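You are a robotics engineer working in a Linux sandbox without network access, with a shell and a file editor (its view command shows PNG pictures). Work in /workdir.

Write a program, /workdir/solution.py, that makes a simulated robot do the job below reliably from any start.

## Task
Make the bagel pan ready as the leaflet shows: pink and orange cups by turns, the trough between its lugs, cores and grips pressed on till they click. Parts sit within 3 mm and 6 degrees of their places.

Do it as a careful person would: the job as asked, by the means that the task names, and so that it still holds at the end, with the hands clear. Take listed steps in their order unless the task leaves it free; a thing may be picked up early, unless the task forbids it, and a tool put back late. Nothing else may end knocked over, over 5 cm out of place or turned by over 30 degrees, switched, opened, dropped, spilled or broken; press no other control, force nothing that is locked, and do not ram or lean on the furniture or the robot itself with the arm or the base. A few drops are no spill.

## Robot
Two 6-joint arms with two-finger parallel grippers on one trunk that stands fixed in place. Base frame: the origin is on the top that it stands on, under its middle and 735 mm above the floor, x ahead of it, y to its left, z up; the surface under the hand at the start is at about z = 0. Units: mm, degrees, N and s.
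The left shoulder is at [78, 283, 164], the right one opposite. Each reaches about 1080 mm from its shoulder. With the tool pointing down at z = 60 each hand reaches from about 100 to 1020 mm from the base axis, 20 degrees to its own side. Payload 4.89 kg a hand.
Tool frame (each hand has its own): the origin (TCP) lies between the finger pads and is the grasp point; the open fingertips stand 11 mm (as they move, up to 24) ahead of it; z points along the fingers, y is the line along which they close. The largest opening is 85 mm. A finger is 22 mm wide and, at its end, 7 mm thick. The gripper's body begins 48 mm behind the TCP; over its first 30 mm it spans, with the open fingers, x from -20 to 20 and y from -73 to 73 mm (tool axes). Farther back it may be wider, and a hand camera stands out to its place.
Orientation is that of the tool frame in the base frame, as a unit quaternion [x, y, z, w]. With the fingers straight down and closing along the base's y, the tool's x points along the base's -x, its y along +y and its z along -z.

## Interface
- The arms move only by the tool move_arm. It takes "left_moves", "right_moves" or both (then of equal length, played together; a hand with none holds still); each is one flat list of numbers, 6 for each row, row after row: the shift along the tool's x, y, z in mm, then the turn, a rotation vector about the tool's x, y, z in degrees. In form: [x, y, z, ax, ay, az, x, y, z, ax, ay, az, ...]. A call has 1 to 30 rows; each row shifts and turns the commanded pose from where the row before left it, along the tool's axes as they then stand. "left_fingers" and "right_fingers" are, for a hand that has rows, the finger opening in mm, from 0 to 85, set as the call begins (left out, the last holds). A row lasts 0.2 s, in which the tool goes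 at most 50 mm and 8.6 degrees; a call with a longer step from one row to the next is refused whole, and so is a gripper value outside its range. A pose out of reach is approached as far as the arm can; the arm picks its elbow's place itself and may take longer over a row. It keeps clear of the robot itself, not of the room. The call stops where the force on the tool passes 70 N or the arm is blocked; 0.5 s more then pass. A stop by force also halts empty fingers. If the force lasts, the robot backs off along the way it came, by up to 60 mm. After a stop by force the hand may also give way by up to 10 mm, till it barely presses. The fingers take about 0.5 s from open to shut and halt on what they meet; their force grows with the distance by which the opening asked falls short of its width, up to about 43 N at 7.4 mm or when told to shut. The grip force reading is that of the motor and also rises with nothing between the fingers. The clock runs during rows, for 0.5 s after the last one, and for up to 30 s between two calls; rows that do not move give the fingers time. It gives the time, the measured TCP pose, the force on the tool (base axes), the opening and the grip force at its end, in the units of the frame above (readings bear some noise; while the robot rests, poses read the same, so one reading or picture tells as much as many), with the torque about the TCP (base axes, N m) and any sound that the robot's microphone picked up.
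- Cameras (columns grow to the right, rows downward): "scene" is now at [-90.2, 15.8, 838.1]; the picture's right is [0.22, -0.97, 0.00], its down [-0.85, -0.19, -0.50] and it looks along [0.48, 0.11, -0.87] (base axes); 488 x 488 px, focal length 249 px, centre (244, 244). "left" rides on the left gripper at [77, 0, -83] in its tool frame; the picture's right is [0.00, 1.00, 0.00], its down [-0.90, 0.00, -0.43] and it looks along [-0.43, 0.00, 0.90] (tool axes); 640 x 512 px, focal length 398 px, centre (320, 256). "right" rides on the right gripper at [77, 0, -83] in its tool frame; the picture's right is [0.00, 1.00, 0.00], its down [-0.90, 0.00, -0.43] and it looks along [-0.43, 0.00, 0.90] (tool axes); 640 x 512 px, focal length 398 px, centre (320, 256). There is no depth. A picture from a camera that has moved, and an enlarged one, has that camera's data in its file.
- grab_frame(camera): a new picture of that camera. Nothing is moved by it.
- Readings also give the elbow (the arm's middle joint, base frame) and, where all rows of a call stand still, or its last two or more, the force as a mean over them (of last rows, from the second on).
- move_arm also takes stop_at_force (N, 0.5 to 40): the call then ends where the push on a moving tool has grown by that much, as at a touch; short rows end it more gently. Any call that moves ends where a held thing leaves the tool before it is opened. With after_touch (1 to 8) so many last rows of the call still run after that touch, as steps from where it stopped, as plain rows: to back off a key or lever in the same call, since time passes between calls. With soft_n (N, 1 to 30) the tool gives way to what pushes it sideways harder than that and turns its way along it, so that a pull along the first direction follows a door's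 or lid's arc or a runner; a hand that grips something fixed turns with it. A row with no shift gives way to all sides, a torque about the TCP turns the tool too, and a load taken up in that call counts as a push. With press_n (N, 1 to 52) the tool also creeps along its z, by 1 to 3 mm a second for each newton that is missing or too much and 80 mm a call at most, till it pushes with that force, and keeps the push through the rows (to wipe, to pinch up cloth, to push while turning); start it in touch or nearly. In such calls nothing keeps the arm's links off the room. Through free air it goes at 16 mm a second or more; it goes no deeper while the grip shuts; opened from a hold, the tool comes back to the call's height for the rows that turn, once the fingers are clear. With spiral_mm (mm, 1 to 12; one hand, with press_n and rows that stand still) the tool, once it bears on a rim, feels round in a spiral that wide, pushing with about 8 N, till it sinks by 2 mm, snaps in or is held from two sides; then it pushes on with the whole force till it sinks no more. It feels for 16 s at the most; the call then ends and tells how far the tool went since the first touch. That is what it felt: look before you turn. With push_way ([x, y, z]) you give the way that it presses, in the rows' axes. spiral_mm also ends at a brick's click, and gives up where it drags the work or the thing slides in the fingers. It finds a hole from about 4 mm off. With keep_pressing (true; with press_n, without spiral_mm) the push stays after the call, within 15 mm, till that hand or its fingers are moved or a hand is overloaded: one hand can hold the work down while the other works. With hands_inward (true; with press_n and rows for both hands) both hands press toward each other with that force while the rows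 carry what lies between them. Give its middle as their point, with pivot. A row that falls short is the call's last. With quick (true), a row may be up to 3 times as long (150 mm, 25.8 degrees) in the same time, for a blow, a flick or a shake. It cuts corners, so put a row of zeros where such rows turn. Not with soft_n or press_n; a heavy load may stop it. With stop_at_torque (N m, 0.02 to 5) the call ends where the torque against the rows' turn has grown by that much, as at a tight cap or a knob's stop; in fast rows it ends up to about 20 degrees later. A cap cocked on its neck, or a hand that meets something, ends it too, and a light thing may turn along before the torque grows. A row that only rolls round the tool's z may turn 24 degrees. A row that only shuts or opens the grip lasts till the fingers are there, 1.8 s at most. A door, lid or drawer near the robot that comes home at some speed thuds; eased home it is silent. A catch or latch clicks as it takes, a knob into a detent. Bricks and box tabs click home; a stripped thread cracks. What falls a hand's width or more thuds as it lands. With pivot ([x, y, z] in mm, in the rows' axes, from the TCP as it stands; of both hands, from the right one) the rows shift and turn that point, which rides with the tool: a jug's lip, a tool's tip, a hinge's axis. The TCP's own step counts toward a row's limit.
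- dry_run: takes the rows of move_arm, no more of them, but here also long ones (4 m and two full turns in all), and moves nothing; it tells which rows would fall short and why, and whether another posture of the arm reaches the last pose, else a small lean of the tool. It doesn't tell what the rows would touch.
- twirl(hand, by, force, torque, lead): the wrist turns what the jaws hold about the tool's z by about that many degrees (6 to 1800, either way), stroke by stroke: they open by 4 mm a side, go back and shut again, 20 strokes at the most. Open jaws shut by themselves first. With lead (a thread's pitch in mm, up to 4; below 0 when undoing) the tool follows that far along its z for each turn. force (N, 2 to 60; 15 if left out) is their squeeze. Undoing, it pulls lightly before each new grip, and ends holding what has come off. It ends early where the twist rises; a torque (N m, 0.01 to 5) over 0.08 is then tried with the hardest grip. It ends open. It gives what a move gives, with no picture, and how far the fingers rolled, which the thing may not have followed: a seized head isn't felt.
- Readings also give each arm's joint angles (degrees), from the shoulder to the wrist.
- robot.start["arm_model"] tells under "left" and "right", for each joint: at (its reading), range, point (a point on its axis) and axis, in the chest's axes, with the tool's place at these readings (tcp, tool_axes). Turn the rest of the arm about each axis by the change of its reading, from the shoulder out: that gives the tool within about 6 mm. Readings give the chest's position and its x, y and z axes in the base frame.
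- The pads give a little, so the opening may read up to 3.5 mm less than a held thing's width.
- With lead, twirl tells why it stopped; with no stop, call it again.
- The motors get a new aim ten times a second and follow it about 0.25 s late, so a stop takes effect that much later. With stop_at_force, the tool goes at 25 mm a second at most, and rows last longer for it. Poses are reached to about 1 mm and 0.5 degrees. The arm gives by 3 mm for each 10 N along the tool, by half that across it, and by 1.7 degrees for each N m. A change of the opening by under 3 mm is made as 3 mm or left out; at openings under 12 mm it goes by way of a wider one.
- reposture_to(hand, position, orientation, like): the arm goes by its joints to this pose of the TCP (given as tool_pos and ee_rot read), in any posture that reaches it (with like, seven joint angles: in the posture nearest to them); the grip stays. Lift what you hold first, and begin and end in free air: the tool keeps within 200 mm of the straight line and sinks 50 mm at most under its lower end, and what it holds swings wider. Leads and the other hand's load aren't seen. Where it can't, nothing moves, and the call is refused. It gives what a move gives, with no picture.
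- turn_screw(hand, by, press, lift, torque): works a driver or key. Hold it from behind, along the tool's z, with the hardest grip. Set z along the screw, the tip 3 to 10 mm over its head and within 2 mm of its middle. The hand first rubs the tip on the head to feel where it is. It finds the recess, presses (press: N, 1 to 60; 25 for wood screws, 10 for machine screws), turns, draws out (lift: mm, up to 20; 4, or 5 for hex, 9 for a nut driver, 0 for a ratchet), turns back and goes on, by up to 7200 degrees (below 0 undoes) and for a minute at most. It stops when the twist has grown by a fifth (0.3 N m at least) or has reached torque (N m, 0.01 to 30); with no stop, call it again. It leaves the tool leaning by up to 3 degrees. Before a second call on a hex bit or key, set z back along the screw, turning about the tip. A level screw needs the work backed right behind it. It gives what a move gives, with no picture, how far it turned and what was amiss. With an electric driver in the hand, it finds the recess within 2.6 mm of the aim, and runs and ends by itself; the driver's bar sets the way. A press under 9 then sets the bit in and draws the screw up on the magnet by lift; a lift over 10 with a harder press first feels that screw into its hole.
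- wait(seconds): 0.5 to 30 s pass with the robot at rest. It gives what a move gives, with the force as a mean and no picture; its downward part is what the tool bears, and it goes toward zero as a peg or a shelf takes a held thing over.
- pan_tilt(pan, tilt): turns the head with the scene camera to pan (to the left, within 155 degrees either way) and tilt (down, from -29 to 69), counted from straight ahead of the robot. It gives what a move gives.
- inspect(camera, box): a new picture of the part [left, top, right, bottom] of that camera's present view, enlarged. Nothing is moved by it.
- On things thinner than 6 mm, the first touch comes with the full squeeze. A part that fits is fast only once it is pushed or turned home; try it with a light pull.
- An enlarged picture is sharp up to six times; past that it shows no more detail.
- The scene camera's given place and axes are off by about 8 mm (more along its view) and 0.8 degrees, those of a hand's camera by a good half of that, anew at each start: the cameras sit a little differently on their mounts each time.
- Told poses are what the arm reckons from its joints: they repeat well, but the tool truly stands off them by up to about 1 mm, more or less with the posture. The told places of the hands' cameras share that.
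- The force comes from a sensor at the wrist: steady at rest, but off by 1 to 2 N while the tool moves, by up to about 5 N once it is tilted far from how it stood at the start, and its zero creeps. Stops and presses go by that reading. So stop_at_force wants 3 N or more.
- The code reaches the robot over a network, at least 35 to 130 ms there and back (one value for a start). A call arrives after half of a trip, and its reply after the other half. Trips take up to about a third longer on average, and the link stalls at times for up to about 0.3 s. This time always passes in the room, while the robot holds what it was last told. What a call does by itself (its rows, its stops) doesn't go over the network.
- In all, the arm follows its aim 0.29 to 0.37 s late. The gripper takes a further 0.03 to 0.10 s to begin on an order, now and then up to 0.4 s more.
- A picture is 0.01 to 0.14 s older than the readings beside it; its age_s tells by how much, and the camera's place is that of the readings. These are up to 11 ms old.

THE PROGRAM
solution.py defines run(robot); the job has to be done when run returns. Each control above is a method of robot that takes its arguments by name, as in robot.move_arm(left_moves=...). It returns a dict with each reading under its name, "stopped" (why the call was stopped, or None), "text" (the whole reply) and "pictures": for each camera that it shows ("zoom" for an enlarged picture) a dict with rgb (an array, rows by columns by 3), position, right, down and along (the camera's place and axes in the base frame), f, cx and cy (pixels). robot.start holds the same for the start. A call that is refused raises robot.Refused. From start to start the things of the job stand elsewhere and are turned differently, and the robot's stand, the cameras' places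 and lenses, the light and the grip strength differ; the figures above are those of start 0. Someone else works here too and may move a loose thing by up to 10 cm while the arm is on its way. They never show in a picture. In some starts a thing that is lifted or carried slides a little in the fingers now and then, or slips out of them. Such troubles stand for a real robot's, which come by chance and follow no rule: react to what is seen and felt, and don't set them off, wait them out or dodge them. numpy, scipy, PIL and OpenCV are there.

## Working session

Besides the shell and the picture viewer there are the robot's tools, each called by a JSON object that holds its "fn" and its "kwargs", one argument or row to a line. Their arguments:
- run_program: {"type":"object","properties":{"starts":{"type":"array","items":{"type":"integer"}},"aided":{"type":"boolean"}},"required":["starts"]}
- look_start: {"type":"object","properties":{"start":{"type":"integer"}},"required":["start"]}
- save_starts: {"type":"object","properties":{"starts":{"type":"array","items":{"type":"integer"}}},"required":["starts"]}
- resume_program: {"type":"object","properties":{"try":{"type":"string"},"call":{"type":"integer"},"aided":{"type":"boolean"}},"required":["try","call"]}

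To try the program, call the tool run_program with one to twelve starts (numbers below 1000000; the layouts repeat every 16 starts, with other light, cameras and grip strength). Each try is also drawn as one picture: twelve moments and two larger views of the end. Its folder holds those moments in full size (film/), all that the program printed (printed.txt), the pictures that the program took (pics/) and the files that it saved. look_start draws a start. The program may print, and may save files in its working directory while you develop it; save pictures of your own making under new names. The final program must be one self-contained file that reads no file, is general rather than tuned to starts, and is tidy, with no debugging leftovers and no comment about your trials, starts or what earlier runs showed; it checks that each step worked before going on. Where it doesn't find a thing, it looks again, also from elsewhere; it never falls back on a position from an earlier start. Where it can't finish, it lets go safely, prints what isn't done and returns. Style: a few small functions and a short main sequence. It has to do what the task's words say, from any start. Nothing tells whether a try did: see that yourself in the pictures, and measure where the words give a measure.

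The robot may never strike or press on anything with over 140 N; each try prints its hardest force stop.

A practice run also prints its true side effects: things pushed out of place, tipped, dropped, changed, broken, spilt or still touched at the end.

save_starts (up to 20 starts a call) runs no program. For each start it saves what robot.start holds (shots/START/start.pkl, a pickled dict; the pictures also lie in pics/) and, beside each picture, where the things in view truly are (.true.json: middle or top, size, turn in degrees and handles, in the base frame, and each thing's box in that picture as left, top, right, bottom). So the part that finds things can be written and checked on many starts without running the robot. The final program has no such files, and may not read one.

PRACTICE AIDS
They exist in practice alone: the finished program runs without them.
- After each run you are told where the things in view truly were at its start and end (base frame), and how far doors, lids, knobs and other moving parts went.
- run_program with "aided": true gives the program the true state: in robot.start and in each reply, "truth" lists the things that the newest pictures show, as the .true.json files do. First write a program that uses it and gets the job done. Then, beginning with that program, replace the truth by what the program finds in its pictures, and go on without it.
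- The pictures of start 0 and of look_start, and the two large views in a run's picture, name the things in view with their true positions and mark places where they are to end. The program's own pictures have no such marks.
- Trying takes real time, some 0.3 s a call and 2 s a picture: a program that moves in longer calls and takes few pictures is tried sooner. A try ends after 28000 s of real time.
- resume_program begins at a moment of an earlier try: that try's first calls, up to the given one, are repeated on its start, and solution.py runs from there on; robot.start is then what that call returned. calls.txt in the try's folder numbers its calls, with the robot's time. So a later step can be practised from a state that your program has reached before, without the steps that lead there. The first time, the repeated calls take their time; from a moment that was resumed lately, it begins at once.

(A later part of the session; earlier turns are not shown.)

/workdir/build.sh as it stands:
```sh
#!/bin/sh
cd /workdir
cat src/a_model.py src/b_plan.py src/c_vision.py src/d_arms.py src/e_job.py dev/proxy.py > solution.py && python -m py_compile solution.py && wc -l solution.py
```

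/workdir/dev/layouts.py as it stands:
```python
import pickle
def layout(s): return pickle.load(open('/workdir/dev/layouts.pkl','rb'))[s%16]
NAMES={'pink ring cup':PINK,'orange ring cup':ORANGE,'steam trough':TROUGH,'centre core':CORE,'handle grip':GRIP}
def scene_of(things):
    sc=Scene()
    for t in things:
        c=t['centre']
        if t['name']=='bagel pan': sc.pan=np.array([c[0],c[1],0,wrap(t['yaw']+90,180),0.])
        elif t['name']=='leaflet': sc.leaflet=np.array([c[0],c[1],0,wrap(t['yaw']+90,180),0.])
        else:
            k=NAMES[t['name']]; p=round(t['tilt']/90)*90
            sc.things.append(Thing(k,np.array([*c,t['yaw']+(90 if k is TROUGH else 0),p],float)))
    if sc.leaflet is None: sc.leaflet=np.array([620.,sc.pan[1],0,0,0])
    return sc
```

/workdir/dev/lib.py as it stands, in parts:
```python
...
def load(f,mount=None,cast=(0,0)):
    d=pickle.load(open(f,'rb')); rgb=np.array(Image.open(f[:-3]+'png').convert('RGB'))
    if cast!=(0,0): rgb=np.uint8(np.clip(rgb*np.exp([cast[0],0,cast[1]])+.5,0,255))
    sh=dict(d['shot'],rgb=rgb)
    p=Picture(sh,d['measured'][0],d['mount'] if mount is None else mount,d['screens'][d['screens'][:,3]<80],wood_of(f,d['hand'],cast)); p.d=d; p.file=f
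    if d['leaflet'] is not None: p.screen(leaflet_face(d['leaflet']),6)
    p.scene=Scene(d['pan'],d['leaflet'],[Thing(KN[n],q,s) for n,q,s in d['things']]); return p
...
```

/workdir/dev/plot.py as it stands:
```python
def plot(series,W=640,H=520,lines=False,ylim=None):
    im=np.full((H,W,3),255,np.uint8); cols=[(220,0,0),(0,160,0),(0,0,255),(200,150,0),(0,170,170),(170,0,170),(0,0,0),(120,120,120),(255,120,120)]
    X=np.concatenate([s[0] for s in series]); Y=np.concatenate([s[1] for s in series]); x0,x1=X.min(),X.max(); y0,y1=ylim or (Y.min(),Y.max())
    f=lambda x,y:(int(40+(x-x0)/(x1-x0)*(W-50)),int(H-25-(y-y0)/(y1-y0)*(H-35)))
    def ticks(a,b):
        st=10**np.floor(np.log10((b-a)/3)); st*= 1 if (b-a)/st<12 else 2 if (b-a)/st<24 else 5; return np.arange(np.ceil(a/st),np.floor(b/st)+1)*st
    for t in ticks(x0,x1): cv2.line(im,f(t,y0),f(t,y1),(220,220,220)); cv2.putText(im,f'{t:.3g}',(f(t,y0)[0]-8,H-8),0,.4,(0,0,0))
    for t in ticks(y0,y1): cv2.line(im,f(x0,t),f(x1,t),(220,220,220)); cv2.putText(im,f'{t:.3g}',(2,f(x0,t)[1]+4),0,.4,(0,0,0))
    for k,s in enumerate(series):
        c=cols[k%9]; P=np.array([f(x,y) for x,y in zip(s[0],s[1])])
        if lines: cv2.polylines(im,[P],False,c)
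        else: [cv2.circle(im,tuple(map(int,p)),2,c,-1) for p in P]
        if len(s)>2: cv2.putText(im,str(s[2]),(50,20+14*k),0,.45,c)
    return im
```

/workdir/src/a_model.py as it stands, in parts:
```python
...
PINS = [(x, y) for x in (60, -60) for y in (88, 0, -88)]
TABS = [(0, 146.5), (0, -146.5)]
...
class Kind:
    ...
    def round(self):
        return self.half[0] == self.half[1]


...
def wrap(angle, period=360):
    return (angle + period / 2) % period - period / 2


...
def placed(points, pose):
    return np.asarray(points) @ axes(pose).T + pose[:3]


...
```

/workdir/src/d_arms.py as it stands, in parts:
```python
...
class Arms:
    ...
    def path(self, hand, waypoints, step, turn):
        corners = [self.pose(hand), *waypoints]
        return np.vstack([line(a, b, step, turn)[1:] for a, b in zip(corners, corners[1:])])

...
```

View /workdir/pics/a.png

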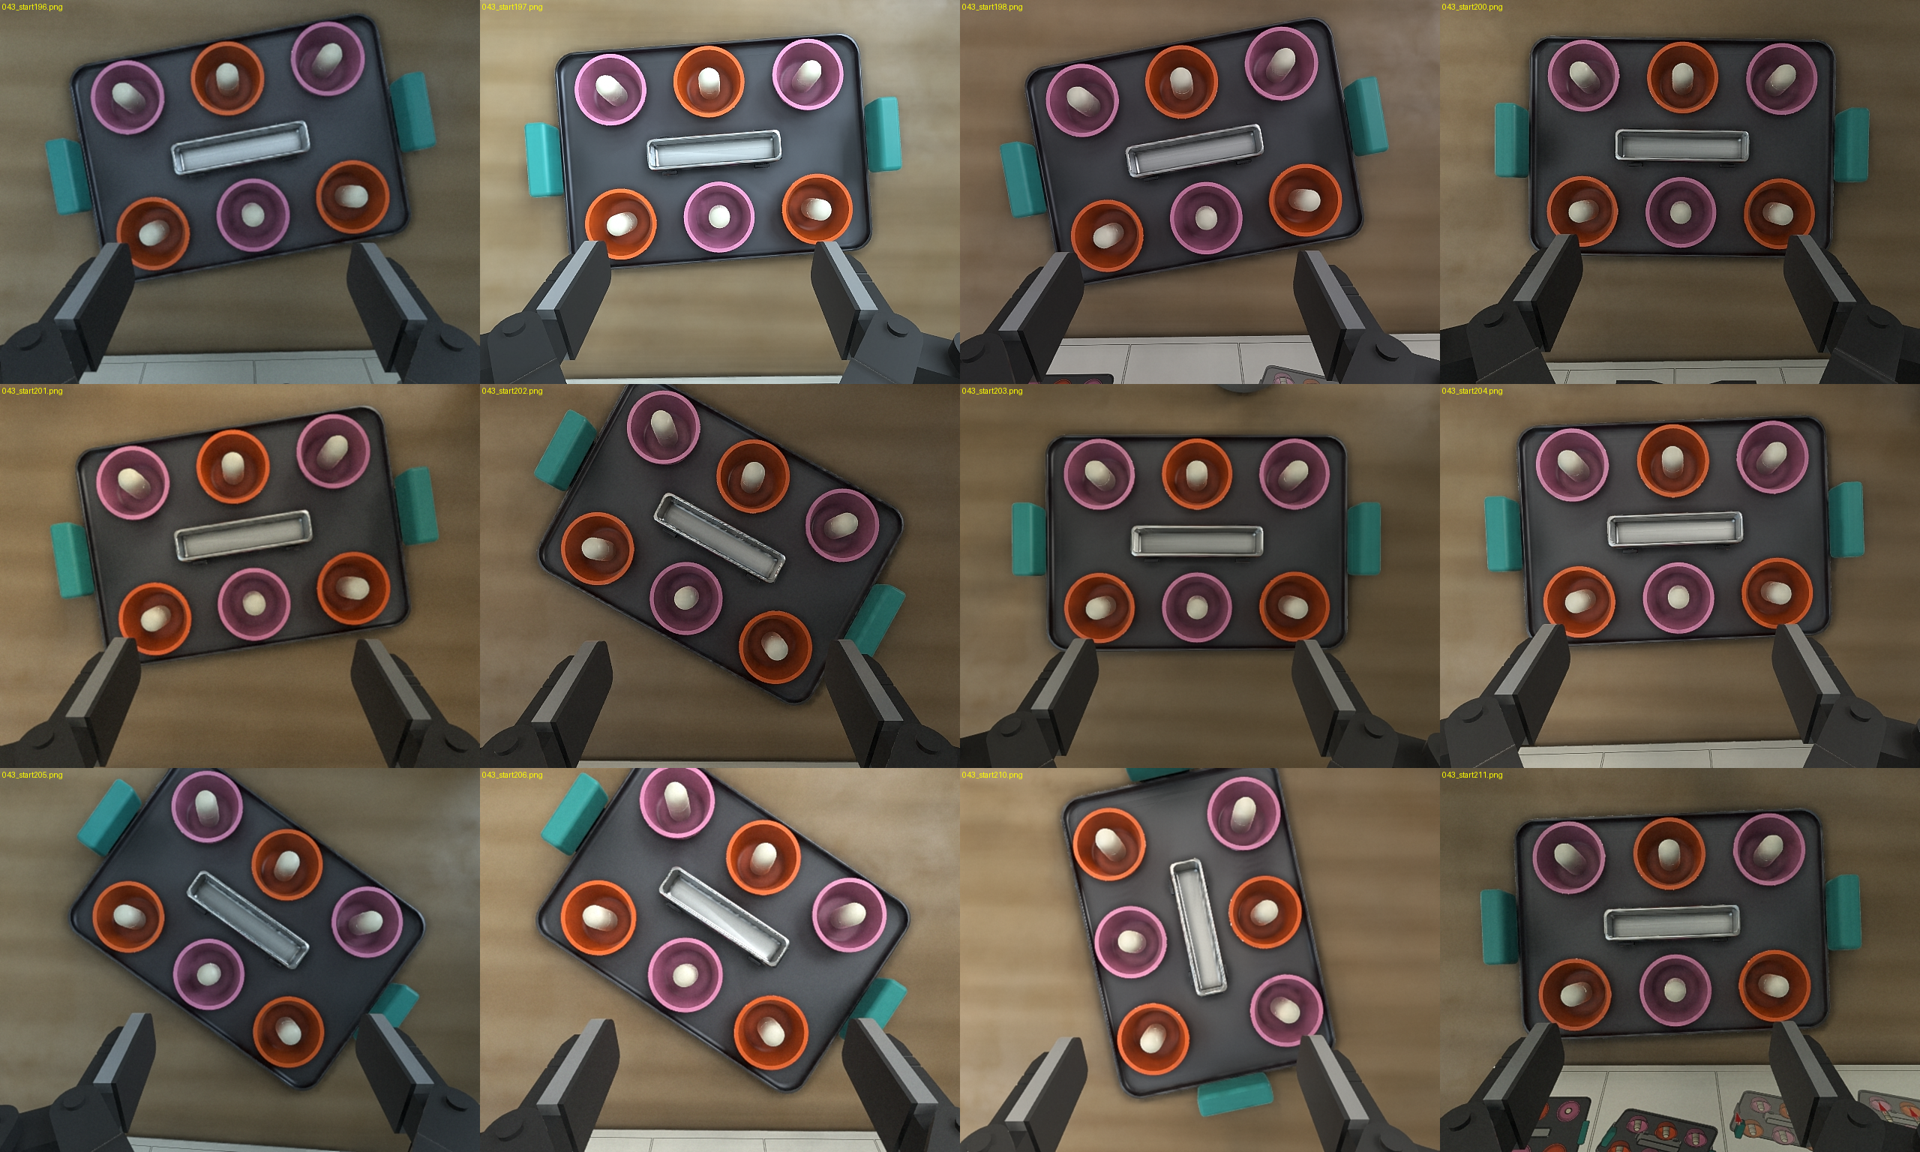

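```bash
cd /workdir && cat > /tmp/a.py <<'E'
exec(open('/workdir/dev/lib.py').read())
E={196:((322,64,-80),[(246,140),(365,161),(279,-34),(263,53),(381,75),(397,-12),(247,140),(365,161),(381,75),(397,-12)],[(322,64,-80),(348,-80,-80),(295,208,-79)]),
197:((277,-45,-86),[(211,39),(330,47),(224,-137),(217,-49),(338,-40),(344,-128),(344,-128),(211,39)],[(277,-45,-86),(288,-191,-86),(267,101,-86)]),
198:((364,105,-80),[(290,181),(408,201),(320,8),(305,94),(423,115),(438,28)],[(364,105,-80),(389,-40,-80),(339,249,-80)]),
200:((341,11,89),[(279,-77),(400,-78),(282,99),(281,11),(400,10),(402,98),(401,10),(280,-77),(281,99)],[(341,11,-91),(342,157,-91),(339,-136,-90)]),
201:((274,105,-81),[(201,182),(320,201),(229,9),(215,96),(334,114),(347,28),(333,114)],[(274,105,-81),(251,250,99),(297,-40,-81)]),
202:((326,51,-119),[(231,2),(336,-55),(316,157),(273,80),(379,22),(421,99),(378,22)],[(326,51,-119),(397,179,-119),(255,-77,-119)]),
203:((200,-45,-90),[(139,42),(258,43),(140,-134),(139,-46),(259,-45),(260,-133),(140,-46),(259,43)],[(199,-45,-90),(198,101,-90),(201,-192,-90)]),
204:((216,83,-88),[(153,168),(273,173),(160,-8),(156,81),(276,85),(280,-3),(156,80),(152,168),(272,173),(279,-3),(159,-8)],[(215,82,-88),(222,-64,-88),(210,229,-88)]),
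205:((322,104,54),[(221,67),(320,-3),(324,210),(273,138),(371,69),(422,140),(319,-3),(222,67)],[(322,104,-125),(407,223,-125),(237,-16,-125)]),
206:((330,-56,-124),[(232,-95),(331,-162),(329,51),(280,-22),(380,-89),(429,-16),(332,-162)],[(330,-56,-123),(412,66,-124),(249,-177,-124)]),
210:((236,30,12),[(137,71),(223,89),(248,-29),(162,-47),(309,107),(334,-10),(334,-11)],[(236,31,-168),(92,0,-168),(379,60,-168)]),
211:((239,3,-88),[(175,89),(295,94),(182,-87),(179,1),(299,6),(302,-83),(302,-82)],[(239,3,-88),(244,-143,-88),(233,150,92)])}
import json
for s,(P,R,L) in E.items():
    pan=np.array([P[0],P[1],0,P[2]+90,0.]); seats=placed([[*p,0] for p in PINS+TABS+[(0,0)]],pan)[:,:2]
    e=max(np.linalg.norm(seats-q[:2],axis=1).min() for q in R+L); a=max(abs(wrap(q[2]-P[2],180)) for q in L)
    fs=sorted(glob.glob(f'runs/043_start{s}/pics/*.json'),key=lambda f:int(os.path.basename(f).split('_')[0])); rev=[]
    for f in fs:
        j=json.load(open(f)); pos=np.array(j['position']); al=np.array(j['along'])
        if abs(np.linalg.norm(pos-pan[:3])-290)<6 and np.linalg.norm(np.cross(pan[:3]-pos,al))<50 and int(os.path.basename(f).split('_')[0])>60: rev.append(os.path.basename(f)[:-5])
    print(s,round(e,1),a,len(fs),rev)
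E
python3 /tmp/a.py
```

```text
196 1.6 1.0 75 ['082_right', '151_left', '214_left', '335_right', '394_right', '410_right', '443_right']
197 1.4 0.0 68 ['089_right', '157_left', '221_left', '369_right', '412_right']
198 1.1 0.0 84 ['137_left', '171_left', '210_right', '274_left', '335_left', '501_right', '543_right']
200 1.9 1.0 78 ['090_right', '158_left', '221_left', '386_right', '466_right']
201 0.8 0.0 86 ['077_right', '125_left', '189_left', '252_left', '392_right', '440_right', '518_right']
202 1.1 0.0 69 ['080_right', '148_left', '211_left', '361_right', '405_right']
203 2.1 0.0 86 ['081_right', '149_left', '213_left', '358_right', '465_right', '526_right']
204 1.4 0.0 90 ['082_right', '114_left', '178_left', '207_left', '269_left', '486_right', '530_left']
205 1.8 1.0 69 ['081_right', '150_left', '214_left', '295_right', '366_right', '410_right']
206 1.6 1.0 77 ['063_right', '092_right', '160_left', '223_left', '352_right', '426_right', '449_right']
210 1.0 0.0 79 ['080_right', '149_left', '213_left', '360_right', '387_right', '470_left']
211 1.3 0.0 91 ['087_right', '155_left', '163_left', '246_left', '490_right', '533_right']
```

```bash
cd /workdir && cat > dev/t42.py <<'E'
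"""Pictures before given review pictures: t42.py RUN start:pic ..."""
import glob,os,sys
from PIL import Image,ImageDraw
ev=[a.split(':') for a in sys.argv[2:]]; W,H=320,256; per=3
sheet=Image.new('RGB',(W*6,H*((len(ev)+1)//2)))
for k,(s,n) in enumerate(ev):
    fs=sorted(glob.glob(f'runs/{sys.argv[1]}_start{s}/pics/*.png'),key=lambda f:int(os.path.basename(f).split('_')[0]))
    fs=[f for f in fs if int(os.path.basename(f).split('_')[0])<int(n)][-per:]
    for i,f in enumerate(fs):
        im=Image.open(f).convert('RGB').resize((W,H)); ImageDraw.Draw(im).text((3,3),s+' '+os.path.basename(f),fill=(255,255,0)); sheet.paste(im,(W*(3*(k%2)+i),H*(k//2)))
sheet.save('pics/a.png')
E
python3 dev/t42.py 043 196:335 196:410 198:137 198:171 201:77 201:392 203:358 204:114 204:178 205:295 206:63 206:352 210:387 211:163
```

```text
(no output)
```

View /workdir/pics/a.png

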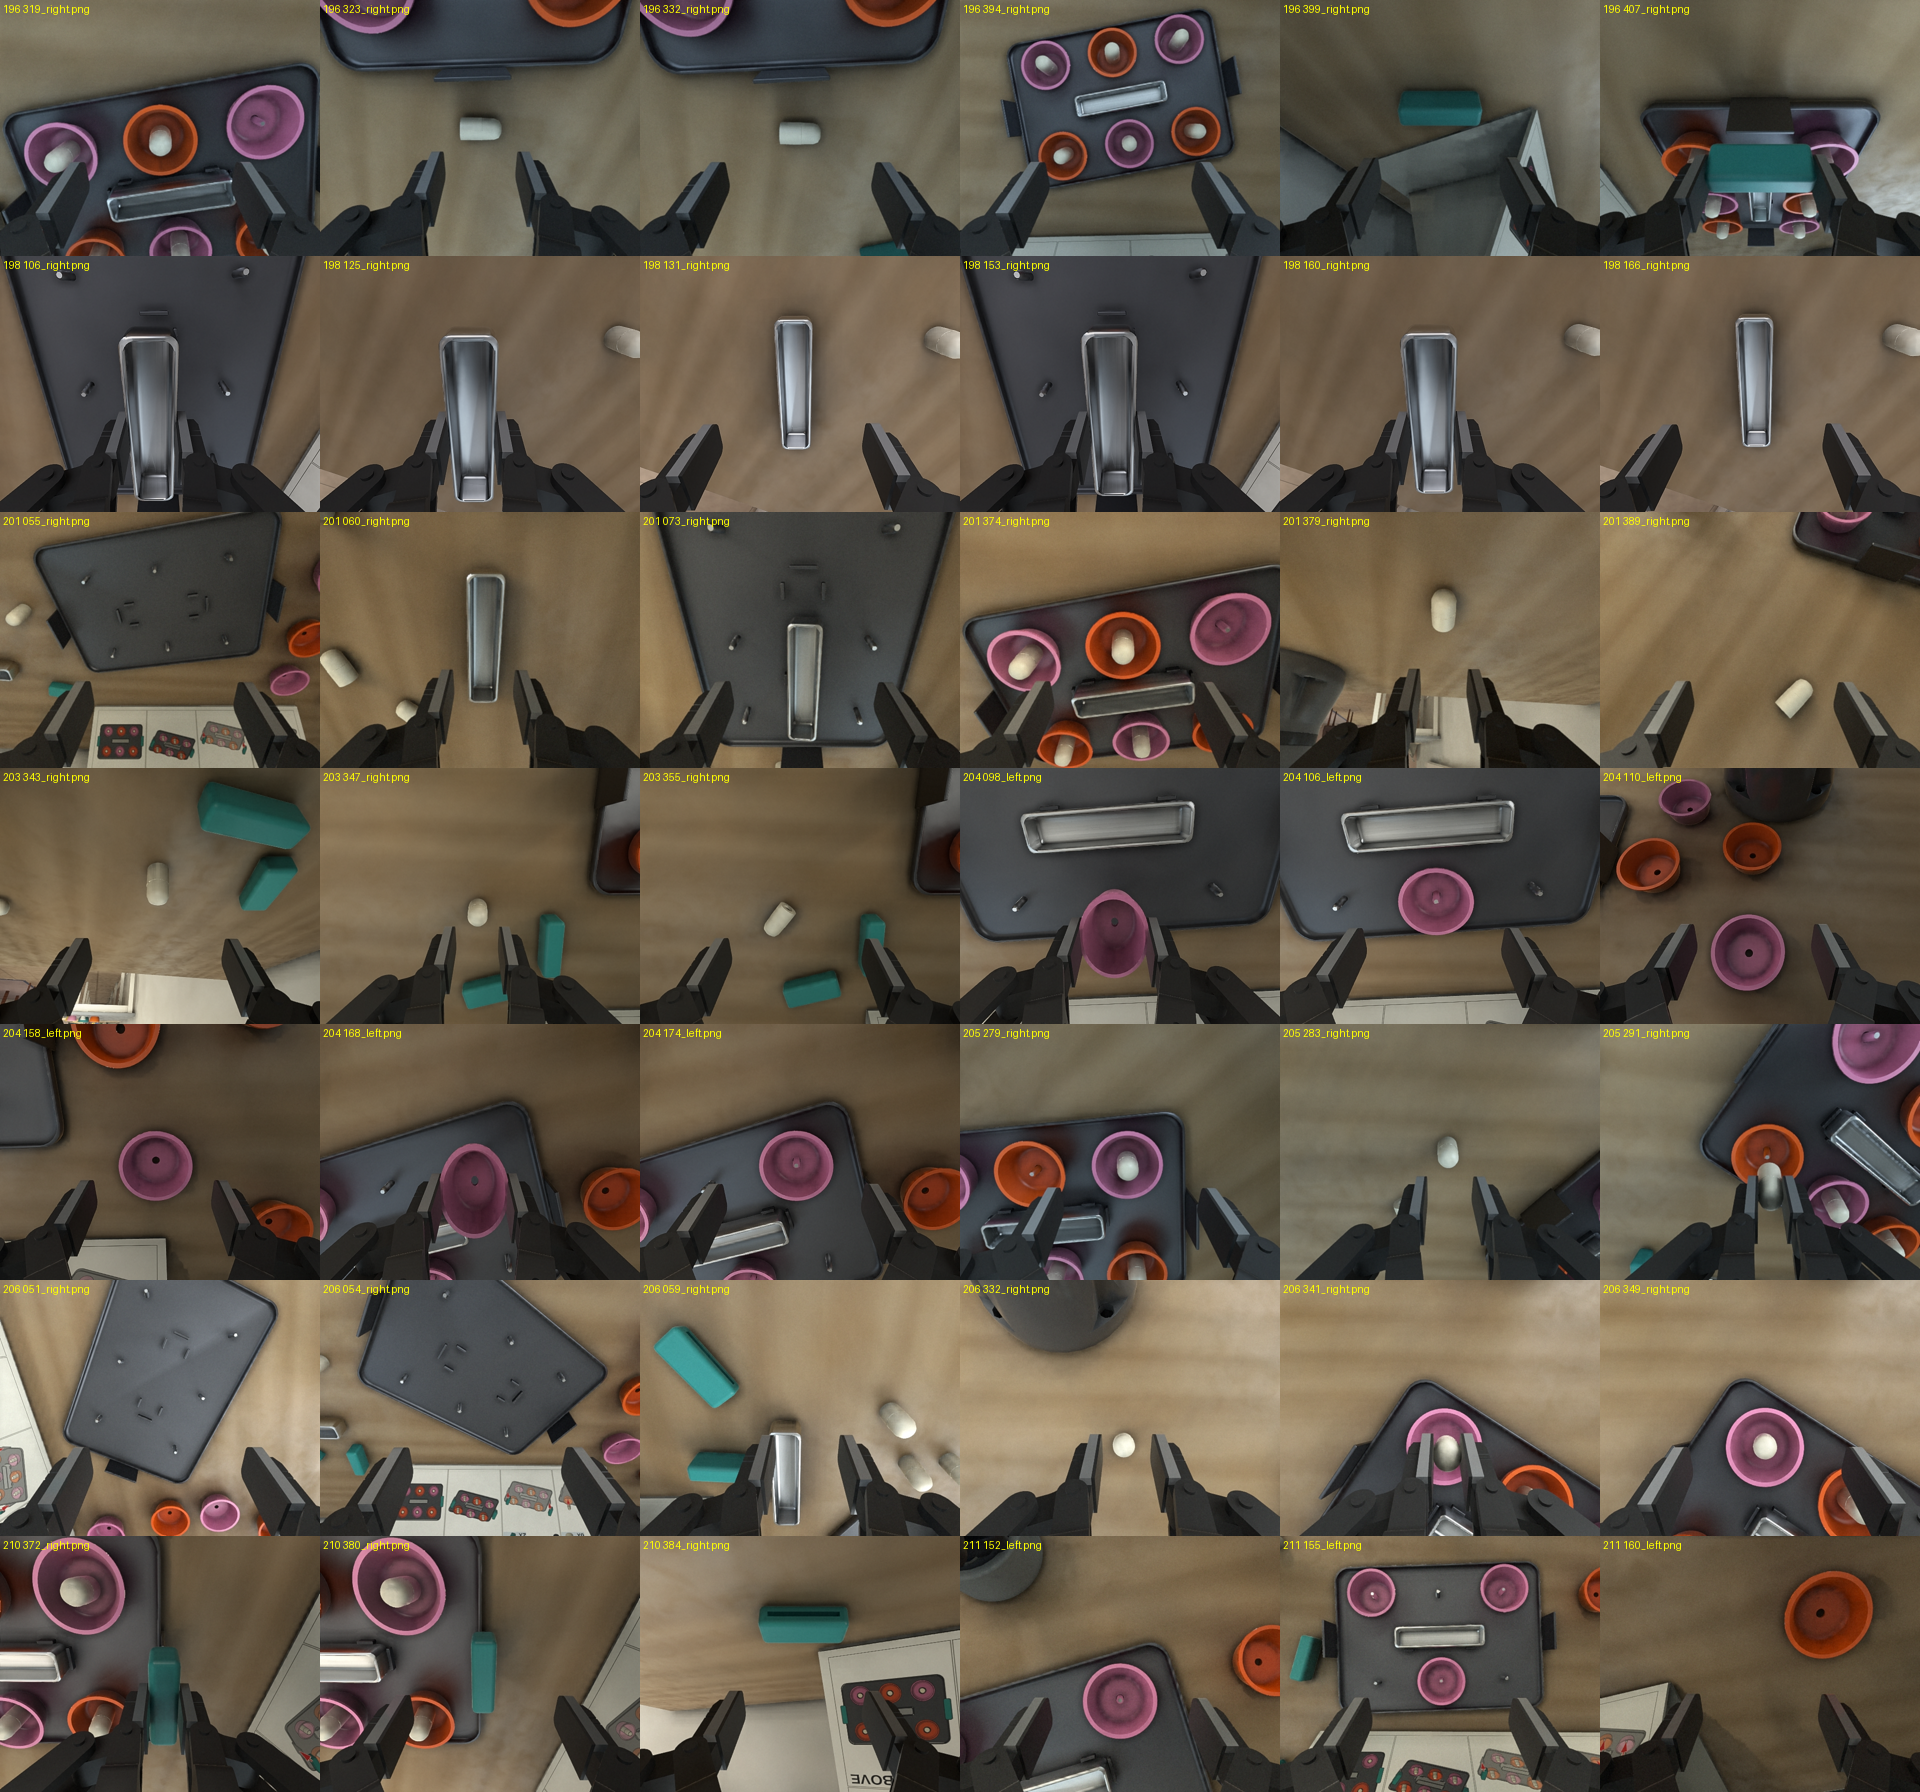

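```bash
cd /workdir && cp solution.py final_043.py && ./build.sh
```

```text
1590 solution.py
```

{"fn": "run_program", "kwargs": {
  "starts": [198,203,196,201,199,207,208,209,212,213,214,215],
  "aided": true
}}

```text
start 198: the program ran to its end; ended at 565 s after 388 calls; force stops 0; side effects: none; picture: runs/044_start198/film.png
truly, at the start (base frame, mm): bagel pan middle [364.0, 105.0, 20.0], turned -80.0 degrees; orange ring cup middle [313.0, 338.0, 12.0], turned -90.0 degrees; pink ring cup middle [394.0, 427.0, 12.0], turned -89.0 degrees; pink ring cup middle [480.0, 322.0, 12.0], turned -97.0 degrees; orange ring cup middle [498.0, 418.0, 12.0], turned -116.0 degrees; steam trough middle [420.0, -151.0, 12.0], turned -72.0 degrees; centre core middle [170.0, 1.0, 10.0], turned -70.0 degrees; centre core middle [223.0, -174.0, 10.0], turned 97.0 degrees; handle grip middle [502.0, -169.0, 13.0], turned -94.0 degrees; handle grip middle [527.0, -253.0, 13.0], turned -88.0 degrees; leaflet middle [635.0, 144.0, 133.0], turned -90.0 degrees
truly, at the end (base frame, mm): bagel pan middle [364.0, 105.0, 20.0], turned -80.0 degrees; pink ring cup middle [290.0, 182.0, 16.0], turned -50.0 degrees; orange ring cup middle [408.0, 202.0, 16.0], turned -102.0 degrees; pink ring cup middle [319.0, 8.0, 16.0], turned -104.0 degrees; orange ring cup middle [305.0, 94.0, 16.0], turned 157.0 degrees; pink ring cup middle [423.0, 115.0, 16.0], turned -97.0 degrees; orange ring cup middle [439.0, 28.0, 16.0], turned -136.0 degrees; steam trough middle [363.0, 105.0, 16.0], turned -81.0 degrees; centre core middle [305.0, 95.0, 26.0], turned 95.0 degrees; centre core middle [320.0, 8.0, 26.0], turned -74.0 degrees; centre core middle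 [408.0, 202.0, 26.0], turned -78.0 degrees; centre core middle [423.0, 115.0, 26.0], turned -111.0 degrees; centre core middle [438.0, 28.0, 26.0], turned -121.0 degrees; handle grip middle [389.0, -40.0, 35.0], turned -80.0 degrees; handle grip middle [339.0, 249.0, 35.0], turned -80.0 degrees; leaflet middle [635.0, 144.0, 133.0], turned -90.0 degrees

start 203: the program ran to its end; ended at 626 s after 458 calls; force stops 0; side effects: none; picture: runs/044_start203/film.png
truly, at the start (base frame, mm): bagel pan middle [200.0, -46.0, 20.0], turned -90.0 degrees; pink ring cup middle [172.0, 178.0, 12.0], turned -114.0 degrees; orange ring cup middle [259.0, 179.0, 12.0], turned -90.0 degrees; pink ring cup middle [289.0, 284.0, 12.0], turned -97.0 degrees; orange ring cup middle [190.0, 305.0, 12.0], turned -65.0 degrees; pink ring cup middle [365.0, 113.0, 12.0], turned -68.0 degrees; orange ring cup middle [380.0, 325.0, 12.0], turned -70.0 degrees; steam trough middle [298.0, -355.0, 12.0], turned -96.0 degrees; centre core middle [69.0, -202.0, 10.0], turned -94.0 degrees; handle grip middle [415.0, -285.0, 9.0], turned 16.0 degrees; handle grip middle [357.0, -225.0, 13.0], turned -89.0 degrees; leaflet middle [542.0, -5.0, 133.0], turned -89.0 degrees
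truly, at the end (base frame, mm): bagel pan middle [200.0, -46.0, 20.0], turned -90.0 degrees; pink ring cup middle [139.0, 42.0, 16.0], turned -129.0 degrees; orange ring cup middle [260.0, 43.0, 16.0], turned -77.0 degrees; pink ring cup middle [141.0, -134.0, 16.0], turned -82.0 degrees; orange ring cup middle [140.0, -46.0, 16.0], turned -64.0 degrees; pink ring cup middle [260.0, -45.0, 16.0], turned -66.0 degrees; orange ring cup middle [261.0, -133.0, 16.0], turned -101.0 degrees; steam trough middle [200.0, -45.0, 16.0], turned -90.0 degrees; centre core middle [261.0, -133.0, 26.0], turned -116.0 degrees; handle grip middle [199.0, 101.0, 35.0], turned 90.0 degrees; handle grip middle [201.0, -192.0, 35.0], turned -90.0 degrees

start 196: the program ran to its end; ended at 567 s after 398 calls; force stops 0; side effects: none; picture: runs/044_start196/film.png
truly, at the start (base frame, mm): bagel pan middle [322.0, 64.0, 20.0], turned -80.0 degrees; pink ring cup middle [249.0, 292.0, 12.0], turned -89.0 degrees; orange ring cup middle [341.0, 288.0, 12.0], turned -83.0 degrees; pink ring cup middle [398.0, 390.0, 12.0], turned -90.0 degrees; orange ring cup middle [240.0, 388.0, 12.0], turned -102.0 degrees; pink ring cup middle [458.0, 286.0, 12.0], turned -99.0 degrees; orange ring cup middle [567.0, 386.0, 12.0], turned -94.0 degrees; steam trough middle [416.0, -225.0, 12.0], turned -96.0 degrees; centre core middle [476.0, -178.0, 17.0], turned -91.0 degrees; handle grip middle [589.0, -175.0, 13.0], turned -115.0 degrees; handle grip middle [488.0, -280.0, 13.0], turned -63.0 degrees; leaflet middle [610.0, 79.0, 133.0], turned -89.0 degrees
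truly, at the end (base frame, mm): bagel pan middle [322.0, 64.0, 20.0], turned -80.0 degrees; pink ring cup middle [248.0, 140.0, 16.0], turned -97.0 degrees; orange ring cup middle [365.0, 162.0, 16.0], turned -94.0 degrees; pink ring cup middle [280.0, -33.0, 16.0], turned -106.0 degrees; orange ring cup middle [263.0, 54.0, 16.0], turned -117.0 degrees; pink ring cup middle [381.0, 75.0, 16.0], turned -99.0 degrees; orange ring cup middle [398.0, -11.0, 16.0], turned -80.0 degrees; steam trough middle [322.0, 64.0, 16.0], turned -80.0 degrees; centre core middle [247.0, 140.0, 26.0], turned 174.0 degrees; centre core middle [365.0, 162.0, 26.0], turned -67.0 degrees; centre core middle [381.0, 75.0, 26.0], turned -98.0 degrees; centre core middle [397.0, -11.0, 26.0], turned -91.0 degrees; handle grip middle [348.0, -80.0, 35.0], turned -79.0 degrees; handle grip middle [296.0, 209.0, 35.0], turned -80.0 degrees; leaflet middle [610.0, 79.0, 133.0], turned -89.0 degrees

start 201: the program ran to its end; ended at 716 s after 458 calls; force stops 0; side effects: none; picture: runs/044_start201/film.png
truly, at the start (base frame, mm): bagel pan middle [274.0, 105.0, 20.0], turned -81.0 degrees; orange ring cup middle [315.0, 325.0, 12.0], turned -97.0 degrees; pink ring cup middle [344.0, 444.0, 12.0], turned -75.0 degrees; pink ring cup middle [407.0, 328.0, 12.0], turned -29.0 degrees; orange ring cup middle [448.0, 456.0, 12.0], turned -84.0 degrees; steam trough middle [384.0, -210.0, 12.0], turned -96.0 degrees; centre core middle [242.0, -223.0, 10.0], turned 103.0 degrees; centre core middle [189.0, -182.0, 17.0], turned -108.0 degrees; centre core middle [297.0, -291.0, 10.0], turned 128.0 degrees; handle grip middle [447.0, -76.0, 9.0], turned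 -16.0 degrees; handle grip middle [556.0, -133.0, 13.0], turned -106.0 degrees; leaflet middle [595.0, 177.0, 133.0], turned -89.0 degrees
truly, at the end (base frame, mm): bagel pan middle [274.0, 105.0, 20.0], turned -81.0 degrees; pink ring cup middle [201.0, 183.0, 16.0], turned -95.0 degrees; orange ring cup middle [320.0, 201.0, 16.0], turned -114.0 degrees; pink ring cup middle [228.0, 9.0, 16.0], turned -48.0 degrees; orange ring cup middle [215.0, 96.0, 16.0], turned 164.0 degrees; pink ring cup middle [334.0, 114.0, 16.0], turned -34.0 degrees; orange ring cup middle [347.0, 26.0, 16.0], turned -50.0 degrees; steam trough middle [275.0, 105.0, 16.0], turned -82.0 degrees; centre core middle [334.0, 114.0, 26.0], turned -125.0 degrees; centre core middle [347.0, 27.0, 26.0], turned -72.0 degrees; handle grip middle [252.0, 250.0, 35.0], turned 98.0 degrees; handle grip middle [296.0, -40.0, 35.0], turned -81.0 degrees; leaflet middle [595.0, 177.0, 133.0], turned -89.0 degrees

start 199: the program ran to its end; ended at 613 s after 418 calls; force stops 0; side effects: none; picture: runs/044_start199/film.png
truly, at the start (base frame, mm): bagel pan middle [394.0, 45.0, 20.0], turned -87.0 degrees; pink ring cup middle [277.0, 254.0, 12.0], turned -95.0 degrees; orange ring cup middle [364.0, 274.0, 12.0], turned -90.0 degrees; pink ring cup middle [395.0, 422.0, 12.0], turned -81.0 degrees; pink ring cup middle [460.0, 268.0, 12.0], turned -84.0 degrees; orange ring cup middle [485.0, 405.0, 12.0], turned -99.0 degrees; steam trough middle [415.0, -208.0, 12.0], turned -83.0 degrees; centre core middle [373.0, -356.0, 10.0], turned 82.0 degrees; centre core middle [292.0, -297.0, 10.0], turned -13.0 degrees; handle grip middle [572.0, -194.0,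 9.0], turned -13.0 degrees; handle grip middle [457.0, -318.0, 13.0], turned -84.0 degrees; leaflet middle [619.0, 92.0, 133.0], turned -90.0 degrees
truly, at the end (base frame, mm): bagel pan middle [394.0, 45.0, 20.0], turned -87.0 degrees; pink ring cup middle [330.0, 130.0, 16.0], turned -110.0 degrees; orange ring cup middle [451.0, 136.0, 16.0], turned -61.0 degrees; pink ring cup middle [339.0, -46.0, 16.0], turned -80.0 degrees; orange ring cup middle [334.0, 42.0, 16.0], turned -54.0 degrees; pink ring cup middle [455.0, 48.0, 16.0], turned -82.0 degrees; orange ring cup middle [459.0, -40.0, 16.0], turned -86.0 degrees; steam trough middle [394.0, 45.0, 16.0], turned -87.0 degrees; centre core middle [458.0, -40.0, 26.0], turned -58.0 degrees; centre core middle [454.0, 48.0, 26.0], turned -69.0 degrees; handle grip middle [388.0, 191.0, 35.0], turned -87.0 degrees; handle grip middle [401.0, -101.0, 35.0], turned -87.0 degrees; leaflet middle [619.0, 92.0, 133.0], turned -90.0 degrees

start 207: the program ran to its end; ended at 614 s after 434 calls; force stops 0; side effects: none; picture: runs/044_start207/film.png
truly, at the start (base frame, mm): bagel pan middle [380.0, -27.0, 20.0], turned -92.0 degrees; pink ring cup middle [183.0, 88.0, 12.0], turned -88.0 degrees; orange ring cup middle [352.0, 177.0, 12.0], turned -90.0 degrees; pink ring cup middle [407.0, 309.0, 12.0], turned -95.0 degrees; orange ring cup middle [263.0, 317.0, 12.0], turned -120.0 degrees; pink ring cup middle [448.0, 181.0, 12.0], turned -88.0 degrees; orange ring cup middle [509.0, 278.0, 12.0], turned -95.0 degrees; steam trough middle [403.0, -355.0, 12.0], turned -93.0 degrees; centre core middle [412.0, -236.0, 10.0], turned -89.0 degrees; centre core middle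 [292.0, -213.0, 17.0], turned -89.0 degrees; centre core middle [256.0, -352.0, 10.0], turned -11.0 degrees; centre core middle [338.0, -214.0, 17.0], turned -97.0 degrees; centre core middle [448.0, -232.0, 17.0], turned -79.0 degrees; centre core middle [343.0, -374.0, 17.0], turned -79.0 degrees; handle grip middle [483.0, -280.0, 13.0], turned -98.0 degrees; handle grip middle [579.0, -324.0, 9.0], turned -89.0 degrees
truly, at the end (base frame, mm): bagel pan middle [380.0, -27.0, 20.0], turned -92.0 degrees; pink ring cup middle [316.0, -113.0, 16.0], turned -113.0 degrees; orange ring cup middle [437.0, -117.0, 16.0], turned -105.0 degrees; pink ring cup middle [323.0, 63.0, 16.0], turned -124.0 degrees; orange ring cup middle [320.0, -25.0, 16.0], turned -92.0 degrees; pink ring cup middle [440.0, -30.0, 16.0], turned -90.0 degrees; orange ring cup middle [443.0, 59.0, 16.0], turned -68.0 degrees; steam trough middle [380.0, -28.0, 16.0], turned -92.0 degrees; centre core middle [320.0, -25.0, 26.0], turned 122.0 degrees; centre core middle [436.0, -117.0, 26.0], turned -87.0 degrees; centre core middle [316.0, -113.0, 26.0], turned 93.0 degrees; centre core middle [440.0, -29.0, 26.0], turned -104.0 degrees; centre core middle [443.0, 59.0, 26.0], turned -76.0 degrees; centre core middle [323.0, 63.0, 26.0], turned -84.0 degrees; handle grip middle [385.0, 119.0, 35.0], turned -92.0 degrees; handle grip middle [374.0, -173.0, 35.0], turned -92.0 degrees

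start 208: the program ran to its end; ended at 551 s after 383 calls; force stops 0; side effects: none; picture: runs/044_start208/film.png
truly, at the start (base frame, mm): bagel pan middle [328.0, 120.0, 20.0], turned -89.0 degrees; pink ring cup middle [205.0, 333.0, 12.0], turned -88.0 degrees; orange ring cup middle [293.0, 346.0, 12.0], turned 108.0 degrees; pink ring cup middle [383.0, 471.0, 12.0], turned -90.0 degrees; orange ring cup middle [302.0, 466.0, 12.0], turned 92.0 degrees; pink ring cup middle [424.0, 325.0, 12.0], turned -93.0 degrees; orange ring cup middle [558.0, 445.0, 12.0], turned -92.0 degrees; steam trough middle [406.0, -175.0, 12.0], turned -80.0 degrees; centre core middle [212.0, -107.0, 10.0], turned 176.0 degrees; centre core middle [469.0, 0.0, 17.0], turned -114.0 degrees; handle grip middle [565.0, -138.0, 13.0], turned -69.0 degrees; handle grip middle [575.0, -197.0, 13.0], turned -99.0 degrees; leaflet middle [622.0, 121.0, 133.0], turned -95.0 degrees
truly, at the end (base frame, mm): bagel pan middle [328.0, 120.0, 20.0], turned -89.0 degrees; pink ring cup middle [267.0, 207.0, 16.0], turned -104.0 degrees; orange ring cup middle [268.0, 119.0, 16.0], turned 135.0 degrees; pink ring cup middle [269.0, 31.0, 16.0], turned -61.0 degrees; orange ring cup middle [387.0, 209.0, 16.0], turned 106.0 degrees; pink ring cup middle [388.0, 121.0, 16.0], turned -86.0 degrees; orange ring cup middle [389.0, 32.0, 16.0], turned -63.0 degrees; steam trough middle [328.0, 121.0, 16.0], turned -89.0 degrees; centre core middle [389.0, 33.0, 26.0], turned -120.0 degrees; handle grip middle [329.0, -27.0, 35.0], turned -89.0 degrees; handle grip middle [326.0, 266.0, 35.0], turned -89.0 degrees; leaflet middle [622.0, 121.0, 133.0], turned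 -95.0 degrees

start 209: the program ran to its end; ended at 624 s after 439 calls; force stops 0; side effects: none; picture: runs/044_start209/film.png
truly, at the start (base frame, mm): bagel pan middle [327.0, -31.0, 20.0], turned -85.0 degrees; pink ring cup middle [221.0, 185.0, 12.0], turned -72.0 degrees; orange ring cup middle [351.0, 175.0, 12.0], turned -87.0 degrees; pink ring cup middle [410.0, 286.0, 12.0], turned 9.0 degrees; orange ring cup middle [223.0, 305.0, 12.0], turned -104.0 degrees; pink ring cup middle [443.0, 179.0, 12.0], turned -79.0 degrees; orange ring cup middle [550.0, 300.0, 12.0], turned -171.0 degrees; steam trough middle [426.0, -295.0, 12.0], turned -82.0 degrees; centre core middle [174.0, -134.0, 17.0], turned -111.0 degrees; centre core middle [215.0, -313.0, 10.0], turned -34.0 degrees; centre core middle [275.0, -325.0, 17.0], turned -91.0 degrees; centre core middle [272.0, -243.0, 17.0], turned -110.0 degrees; centre core middle [265.0, -380.0, 10.0], turned -5.0 degrees; centre core middle [324.0, -316.0, 17.0], turned -103.0 degrees; handle grip middle [500.0, -290.0, 13.0], turned -84.0 degrees; handle grip middle [534.0, -353.0, 9.0], turned 58.0 degrees
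truly, at the end (base frame, mm): bagel pan middle [327.0, -30.0, 20.0], turned -85.0 degrees; pink ring cup middle [260.0, 53.0, 16.0], turned -87.0 degrees; orange ring cup middle [380.0, 62.0, 16.0], turned -73.0 degrees; pink ring cup middle [274.0, -123.0, 16.0], turned 9.0 degrees; orange ring cup middle [268.0, -35.0, 16.0], turned -107.0 degrees; pink ring cup middle [387.0, -26.0, 16.0], turned -81.0 degrees; orange ring cup middle [394.0, -114.0, 16.0], turned -173.0 degrees; steam trough middle [328.0, -30.0, 16.0], turned -85.0 degrees; centre core middle [394.0, -113.0, 26.0], turned -115.0 degrees; centre core middle [274.0, -123.0, 26.0], turned -92.0 degrees; centre core middle [380.0, 62.0, 26.0], turned -117.0 degrees; centre core middle [267.0, -35.0, 26.0], turned 75.0 degrees; handle grip middle [339.0, -176.0, 35.0], turned -86.0 degrees; handle grip middle [316.0, 116.0, 35.0], turned 95.0 degrees

start 212: the program ran to its end; ended at 595 s after 411 calls; force stops 0; side effects: none; picture: runs/044_start212/film.png
truly, at the start (base frame, mm): bagel pan middle [322.0, 64.0, 20.0], turned -80.0 degrees; pink ring cup middle [249.0, 292.0, 12.0], turned -89.0 degrees; orange ring cup middle [341.0, 288.0, 12.0], turned -83.0 degrees; pink ring cup middle [398.0, 390.0, 12.0], turned -90.0 degrees; pink ring cup middle [458.0, 286.0, 12.0], turned -99.0 degrees; orange ring cup middle [567.0, 386.0, 12.0], turned -94.0 degrees; steam trough middle [416.0, -225.0, 12.0], turned -96.0 degrees; centre core middle [361.0, -128.0, 10.0], turned 8.0 degrees; centre core middle [476.0, -178.0, 17.0], turned -91.0 degrees; handle grip middle [589.0, -175.0, 13.0], turned -115.0 degrees; handle grip middle [488.0, -280.0, 13.0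], turned -63.0 degrees; leaflet middle [610.0, 79.0, 133.0], turned -89.0 degrees
truly, at the end (base frame, mm): bagel pan middle [322.0, 64.0, 20.0], turned -80.0 degrees; pink ring cup middle [247.0, 140.0, 16.0], turned -89.0 degrees; orange ring cup middle [365.0, 161.0, 16.0], turned -85.0 degrees; pink ring cup middle [279.0, -33.0, 16.0], turned -107.0 degrees; orange ring cup middle [263.0, 53.0, 16.0], turned -117.0 degrees; pink ring cup middle [381.0, 75.0, 16.0], turned -106.0 degrees; orange ring cup middle [397.0, -11.0, 16.0], turned -80.0 degrees; steam trough middle [322.0, 65.0, 16.0], turned -80.0 degrees; centre core middle [247.0, 140.0, 26.0], turned 126.0 degrees; centre core middle [365.0, 162.0, 26.0], turned -62.0 degrees; centre core middle [381.0, 75.0, 26.0], turned -130.0 degrees; centre core middle [397.0, -11.0, 26.0], turned -89.0 degrees; handle grip middle [349.0, -80.0, 35.0], turned -79.0 degrees; handle grip middle [296.0, 208.0, 35.0], turned -80.0 degrees; leaflet middle [610.0, 79.0, 133.0], turned -89.0 degrees

start 213: the program ran to its end; ended at 559 s after 386 calls; force stops 0; side effects: none; picture: runs/044_start213/film.png
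truly, at the start (base frame, mm): bagel pan middle [277.0, -45.0, 20.0], turned -86.0 degrees; pink ring cup middle [198.0, 171.0, 12.0], turned -63.0 degrees; orange ring cup middle [334.0, 187.0, 12.0], turned -101.0 degrees; pink ring cup middle [354.0, 304.0, 12.0], turned -72.0 degrees; orange ring cup middle [257.0, 305.0, 12.0], turned -115.0 degrees; pink ring cup middle [425.0, 184.0, 12.0], turned 73.0 degrees; orange ring cup middle [453.0, 291.0, 12.0], turned -71.0 degrees; steam trough middle [367.0, -366.0, 12.0], turned -72.0 degrees; centre core middle [264.0, -279.0, 17.0], turned -77.0 degrees; centre core middle [352.0, -253.0, 10.0], turned 76.0 degrees; centre core middle [283.0, -335.0, 17.0], turned -107.0 degrees; handle grip middle [479.0, -296.0, 13.0], turned -96.0 degrees; handle grip middle [479.0, -363.0, 13.0], turned -116.0 degrees; leaflet middle [592.0, -27.0, 133.0], turned -89.0 degrees
truly, at the end (base frame, mm): bagel pan middle [277.0, -45.0, 20.0], turned -86.0 degrees; pink ring cup middle [211.0, 39.0, 16.0], turned -64.0 degrees; orange ring cup middle [331.0, 48.0, 16.0], turned -123.0 degrees; pink ring cup middle [224.0, -137.0, 16.0], turned -75.0 degrees; orange ring cup middle [217.0, -49.0, 16.0], turned -75.0 degrees; pink ring cup middle [337.0, -40.0, 16.0], turned 77.0 degrees; orange ring cup middle [344.0, -127.0, 16.0], turned -43.0 degrees; steam trough middle [277.0, -44.0, 16.0], turned -86.0 degrees; centre core middle [344.0, -128.0, 26.0], turned -79.0 degrees; centre core middle [218.0, -49.0, 26.0], turned -76.0 degrees; centre core middle [211.0, 39.0, 26.0], turned -86.0 degrees; centre core middle [337.0, -40.0, 26.0], turned -108.0 degrees; centre core middle [224.0, -137.0, 26.0], turned -78.0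 degrees; handle grip middle [288.0, -191.0, 35.0], turned -86.0 degrees; handle grip middle [267.0, 102.0, 35.0], turned -86.0 degrees

start 214: the program ran to its end; ended at 578 s after 403 calls; force stops 0; side effects: none; picture: runs/044_start214/film.png
truly, at the start (base frame, mm): bagel pan middle [364.0, 105.0, 20.0], turned -80.0 degrees; pink ring cup middle [152.0, 308.0, 12.0], turned -65.0 degrees; orange ring cup middle [313.0, 338.0, 12.0], turned -90.0 degrees; pink ring cup middle [394.0, 427.0, 12.0], turned -89.0 degrees; orange ring cup middle [196.0, 405.0, 12.0], turned 156.0 degrees; pink ring cup middle [480.0, 322.0, 12.0], turned -97.0 degrees; orange ring cup middle [498.0, 418.0, 12.0], turned -116.0 degrees; steam trough middle [420.0, -151.0, 12.0], turned -72.0 degrees; centre core middle [170.0, 1.0, 10.0], turned -70.0 degrees; centre core middle [223.0, -174.0, 10.0], turned 97.0 degrees; centre core middle [303.0, -198.0, 17.0], turned -76.0 degrees; centre core middle [292.0, -130.0, 17.0], turned -77.0 degrees; centre core middle [353.0, -178.0, 17.0], turned -119.0 degrees; centre core middle [427.0, -255.0, 17.0], turned -129.0 degrees; handle grip middle [502.0, -169.0, 13.0], turned -94.0 degrees; handle grip middle [527.0, -253.0, 13.0], turned -88.0 degrees
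truly, at the end (base frame, mm): bagel pan middle [364.0, 104.0, 20.0], turned -80.0 degrees; pink ring cup middle [291.0, 181.0, 16.0], turned -51.0 degrees; orange ring cup middle [408.0, 201.0, 16.0], turned -103.0 degrees; pink ring cup middle [320.0, 8.0, 16.0], turned -103.0 degrees; orange ring cup middle [305.0, 95.0, 16.0], turned 156.0 degrees; pink ring cup middle [424.0, 114.0, 16.0], turned -105.0 degrees; orange ring cup middle [438.0, 28.0, 16.0], turned -118.0 degrees; steam trough middle [364.0, 104.0, 16.0], turned -81.0 degrees; centre core middle [305.0, 94.0, 26.0], turned 19.0 degrees; centre core middle [290.0, 181.0, 26.0], turned -39.0 degrees; centre core middle [320.0, 8.0, 26.0], turned -71.0 degrees; centre core middle [438.0, 28.0, 26.0], turned -130.0 degrees; handle grip middle [389.0, -40.0, 35.0], turned -80.0 degrees; handle grip middle [340.0, 249.0, 35.0], turned -80.0 degrees; leaflet middle [635.0, 144.0, 133.0], turned -90.0 degrees

start 215: the program ran to its end; ended at 582 s after 417 calls; force stops 0; side effects: none; picture: runs/044_start215/film.png
truly, at the start (base frame, mm): bagel pan middle [394.0, 45.0, 20.0], turned -87.0 degrees; pink ring cup middle [277.0, 254.0, 12.0], turned -95.0 degrees; orange ring cup middle [364.0, 274.0, 12.0], turned -90.0 degrees; pink ring cup middle [395.0, 422.0, 12.0], turned -81.0 degrees; orange ring cup middle [176.0, 314.0, 12.0], turned -70.0 degrees; pink ring cup middle [460.0, 268.0, 12.0], turned -84.0 degrees; orange ring cup middle [485.0, 405.0, 12.0], turned -99.0 degrees; steam trough middle [415.0, -208.0, 12.0], turned -83.0 degrees; centre core middle [373.0, -356.0, 10.0], turned 82.0 degrees; centre core middle [292.0, -297.0, 10.0], turned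 -13.0 degrees; handle grip middle [572.0, -194.0, 9.0], turned -13.0 degrees; handle grip middle [457.0, -318.0, 13.0], turned -84.0 degrees; leaflet middle [619.0, 92.0, 133.0], turned -90.0 degrees
truly, at the end (base frame, mm): bagel pan middle [394.0, 44.0, 20.0], turned -87.0 degrees; pink ring cup middle [331.0, 129.0, 16.0], turned -113.0 degrees; orange ring cup middle [450.0, 135.0, 16.0], turned -77.0 degrees; pink ring cup middle [338.0, -47.0, 16.0], turned -78.0 degrees; orange ring cup middle [334.0, 41.0, 16.0], turned -55.0 degrees; pink ring cup middle [454.0, 47.0, 16.0], turned -84.0 degrees; orange ring cup middle [458.0, -41.0, 16.0], turned -120.0 degrees; steam trough middle [394.0, 44.0, 16.0], turned -88.0 degrees; centre core middle [454.0, 47.0, 26.0], turned -74.0 degrees; centre core middle [450.0, 135.0, 26.0], turned -64.0 degrees; handle grip middle [387.0, 190.0, 35.0], turned -87.0 degrees; handle grip middle [401.0, -102.0, 35.0], turned -87.0 degrees; leaflet middle [619.0, 92.0, 133.0], turned -90.0 degrees
```

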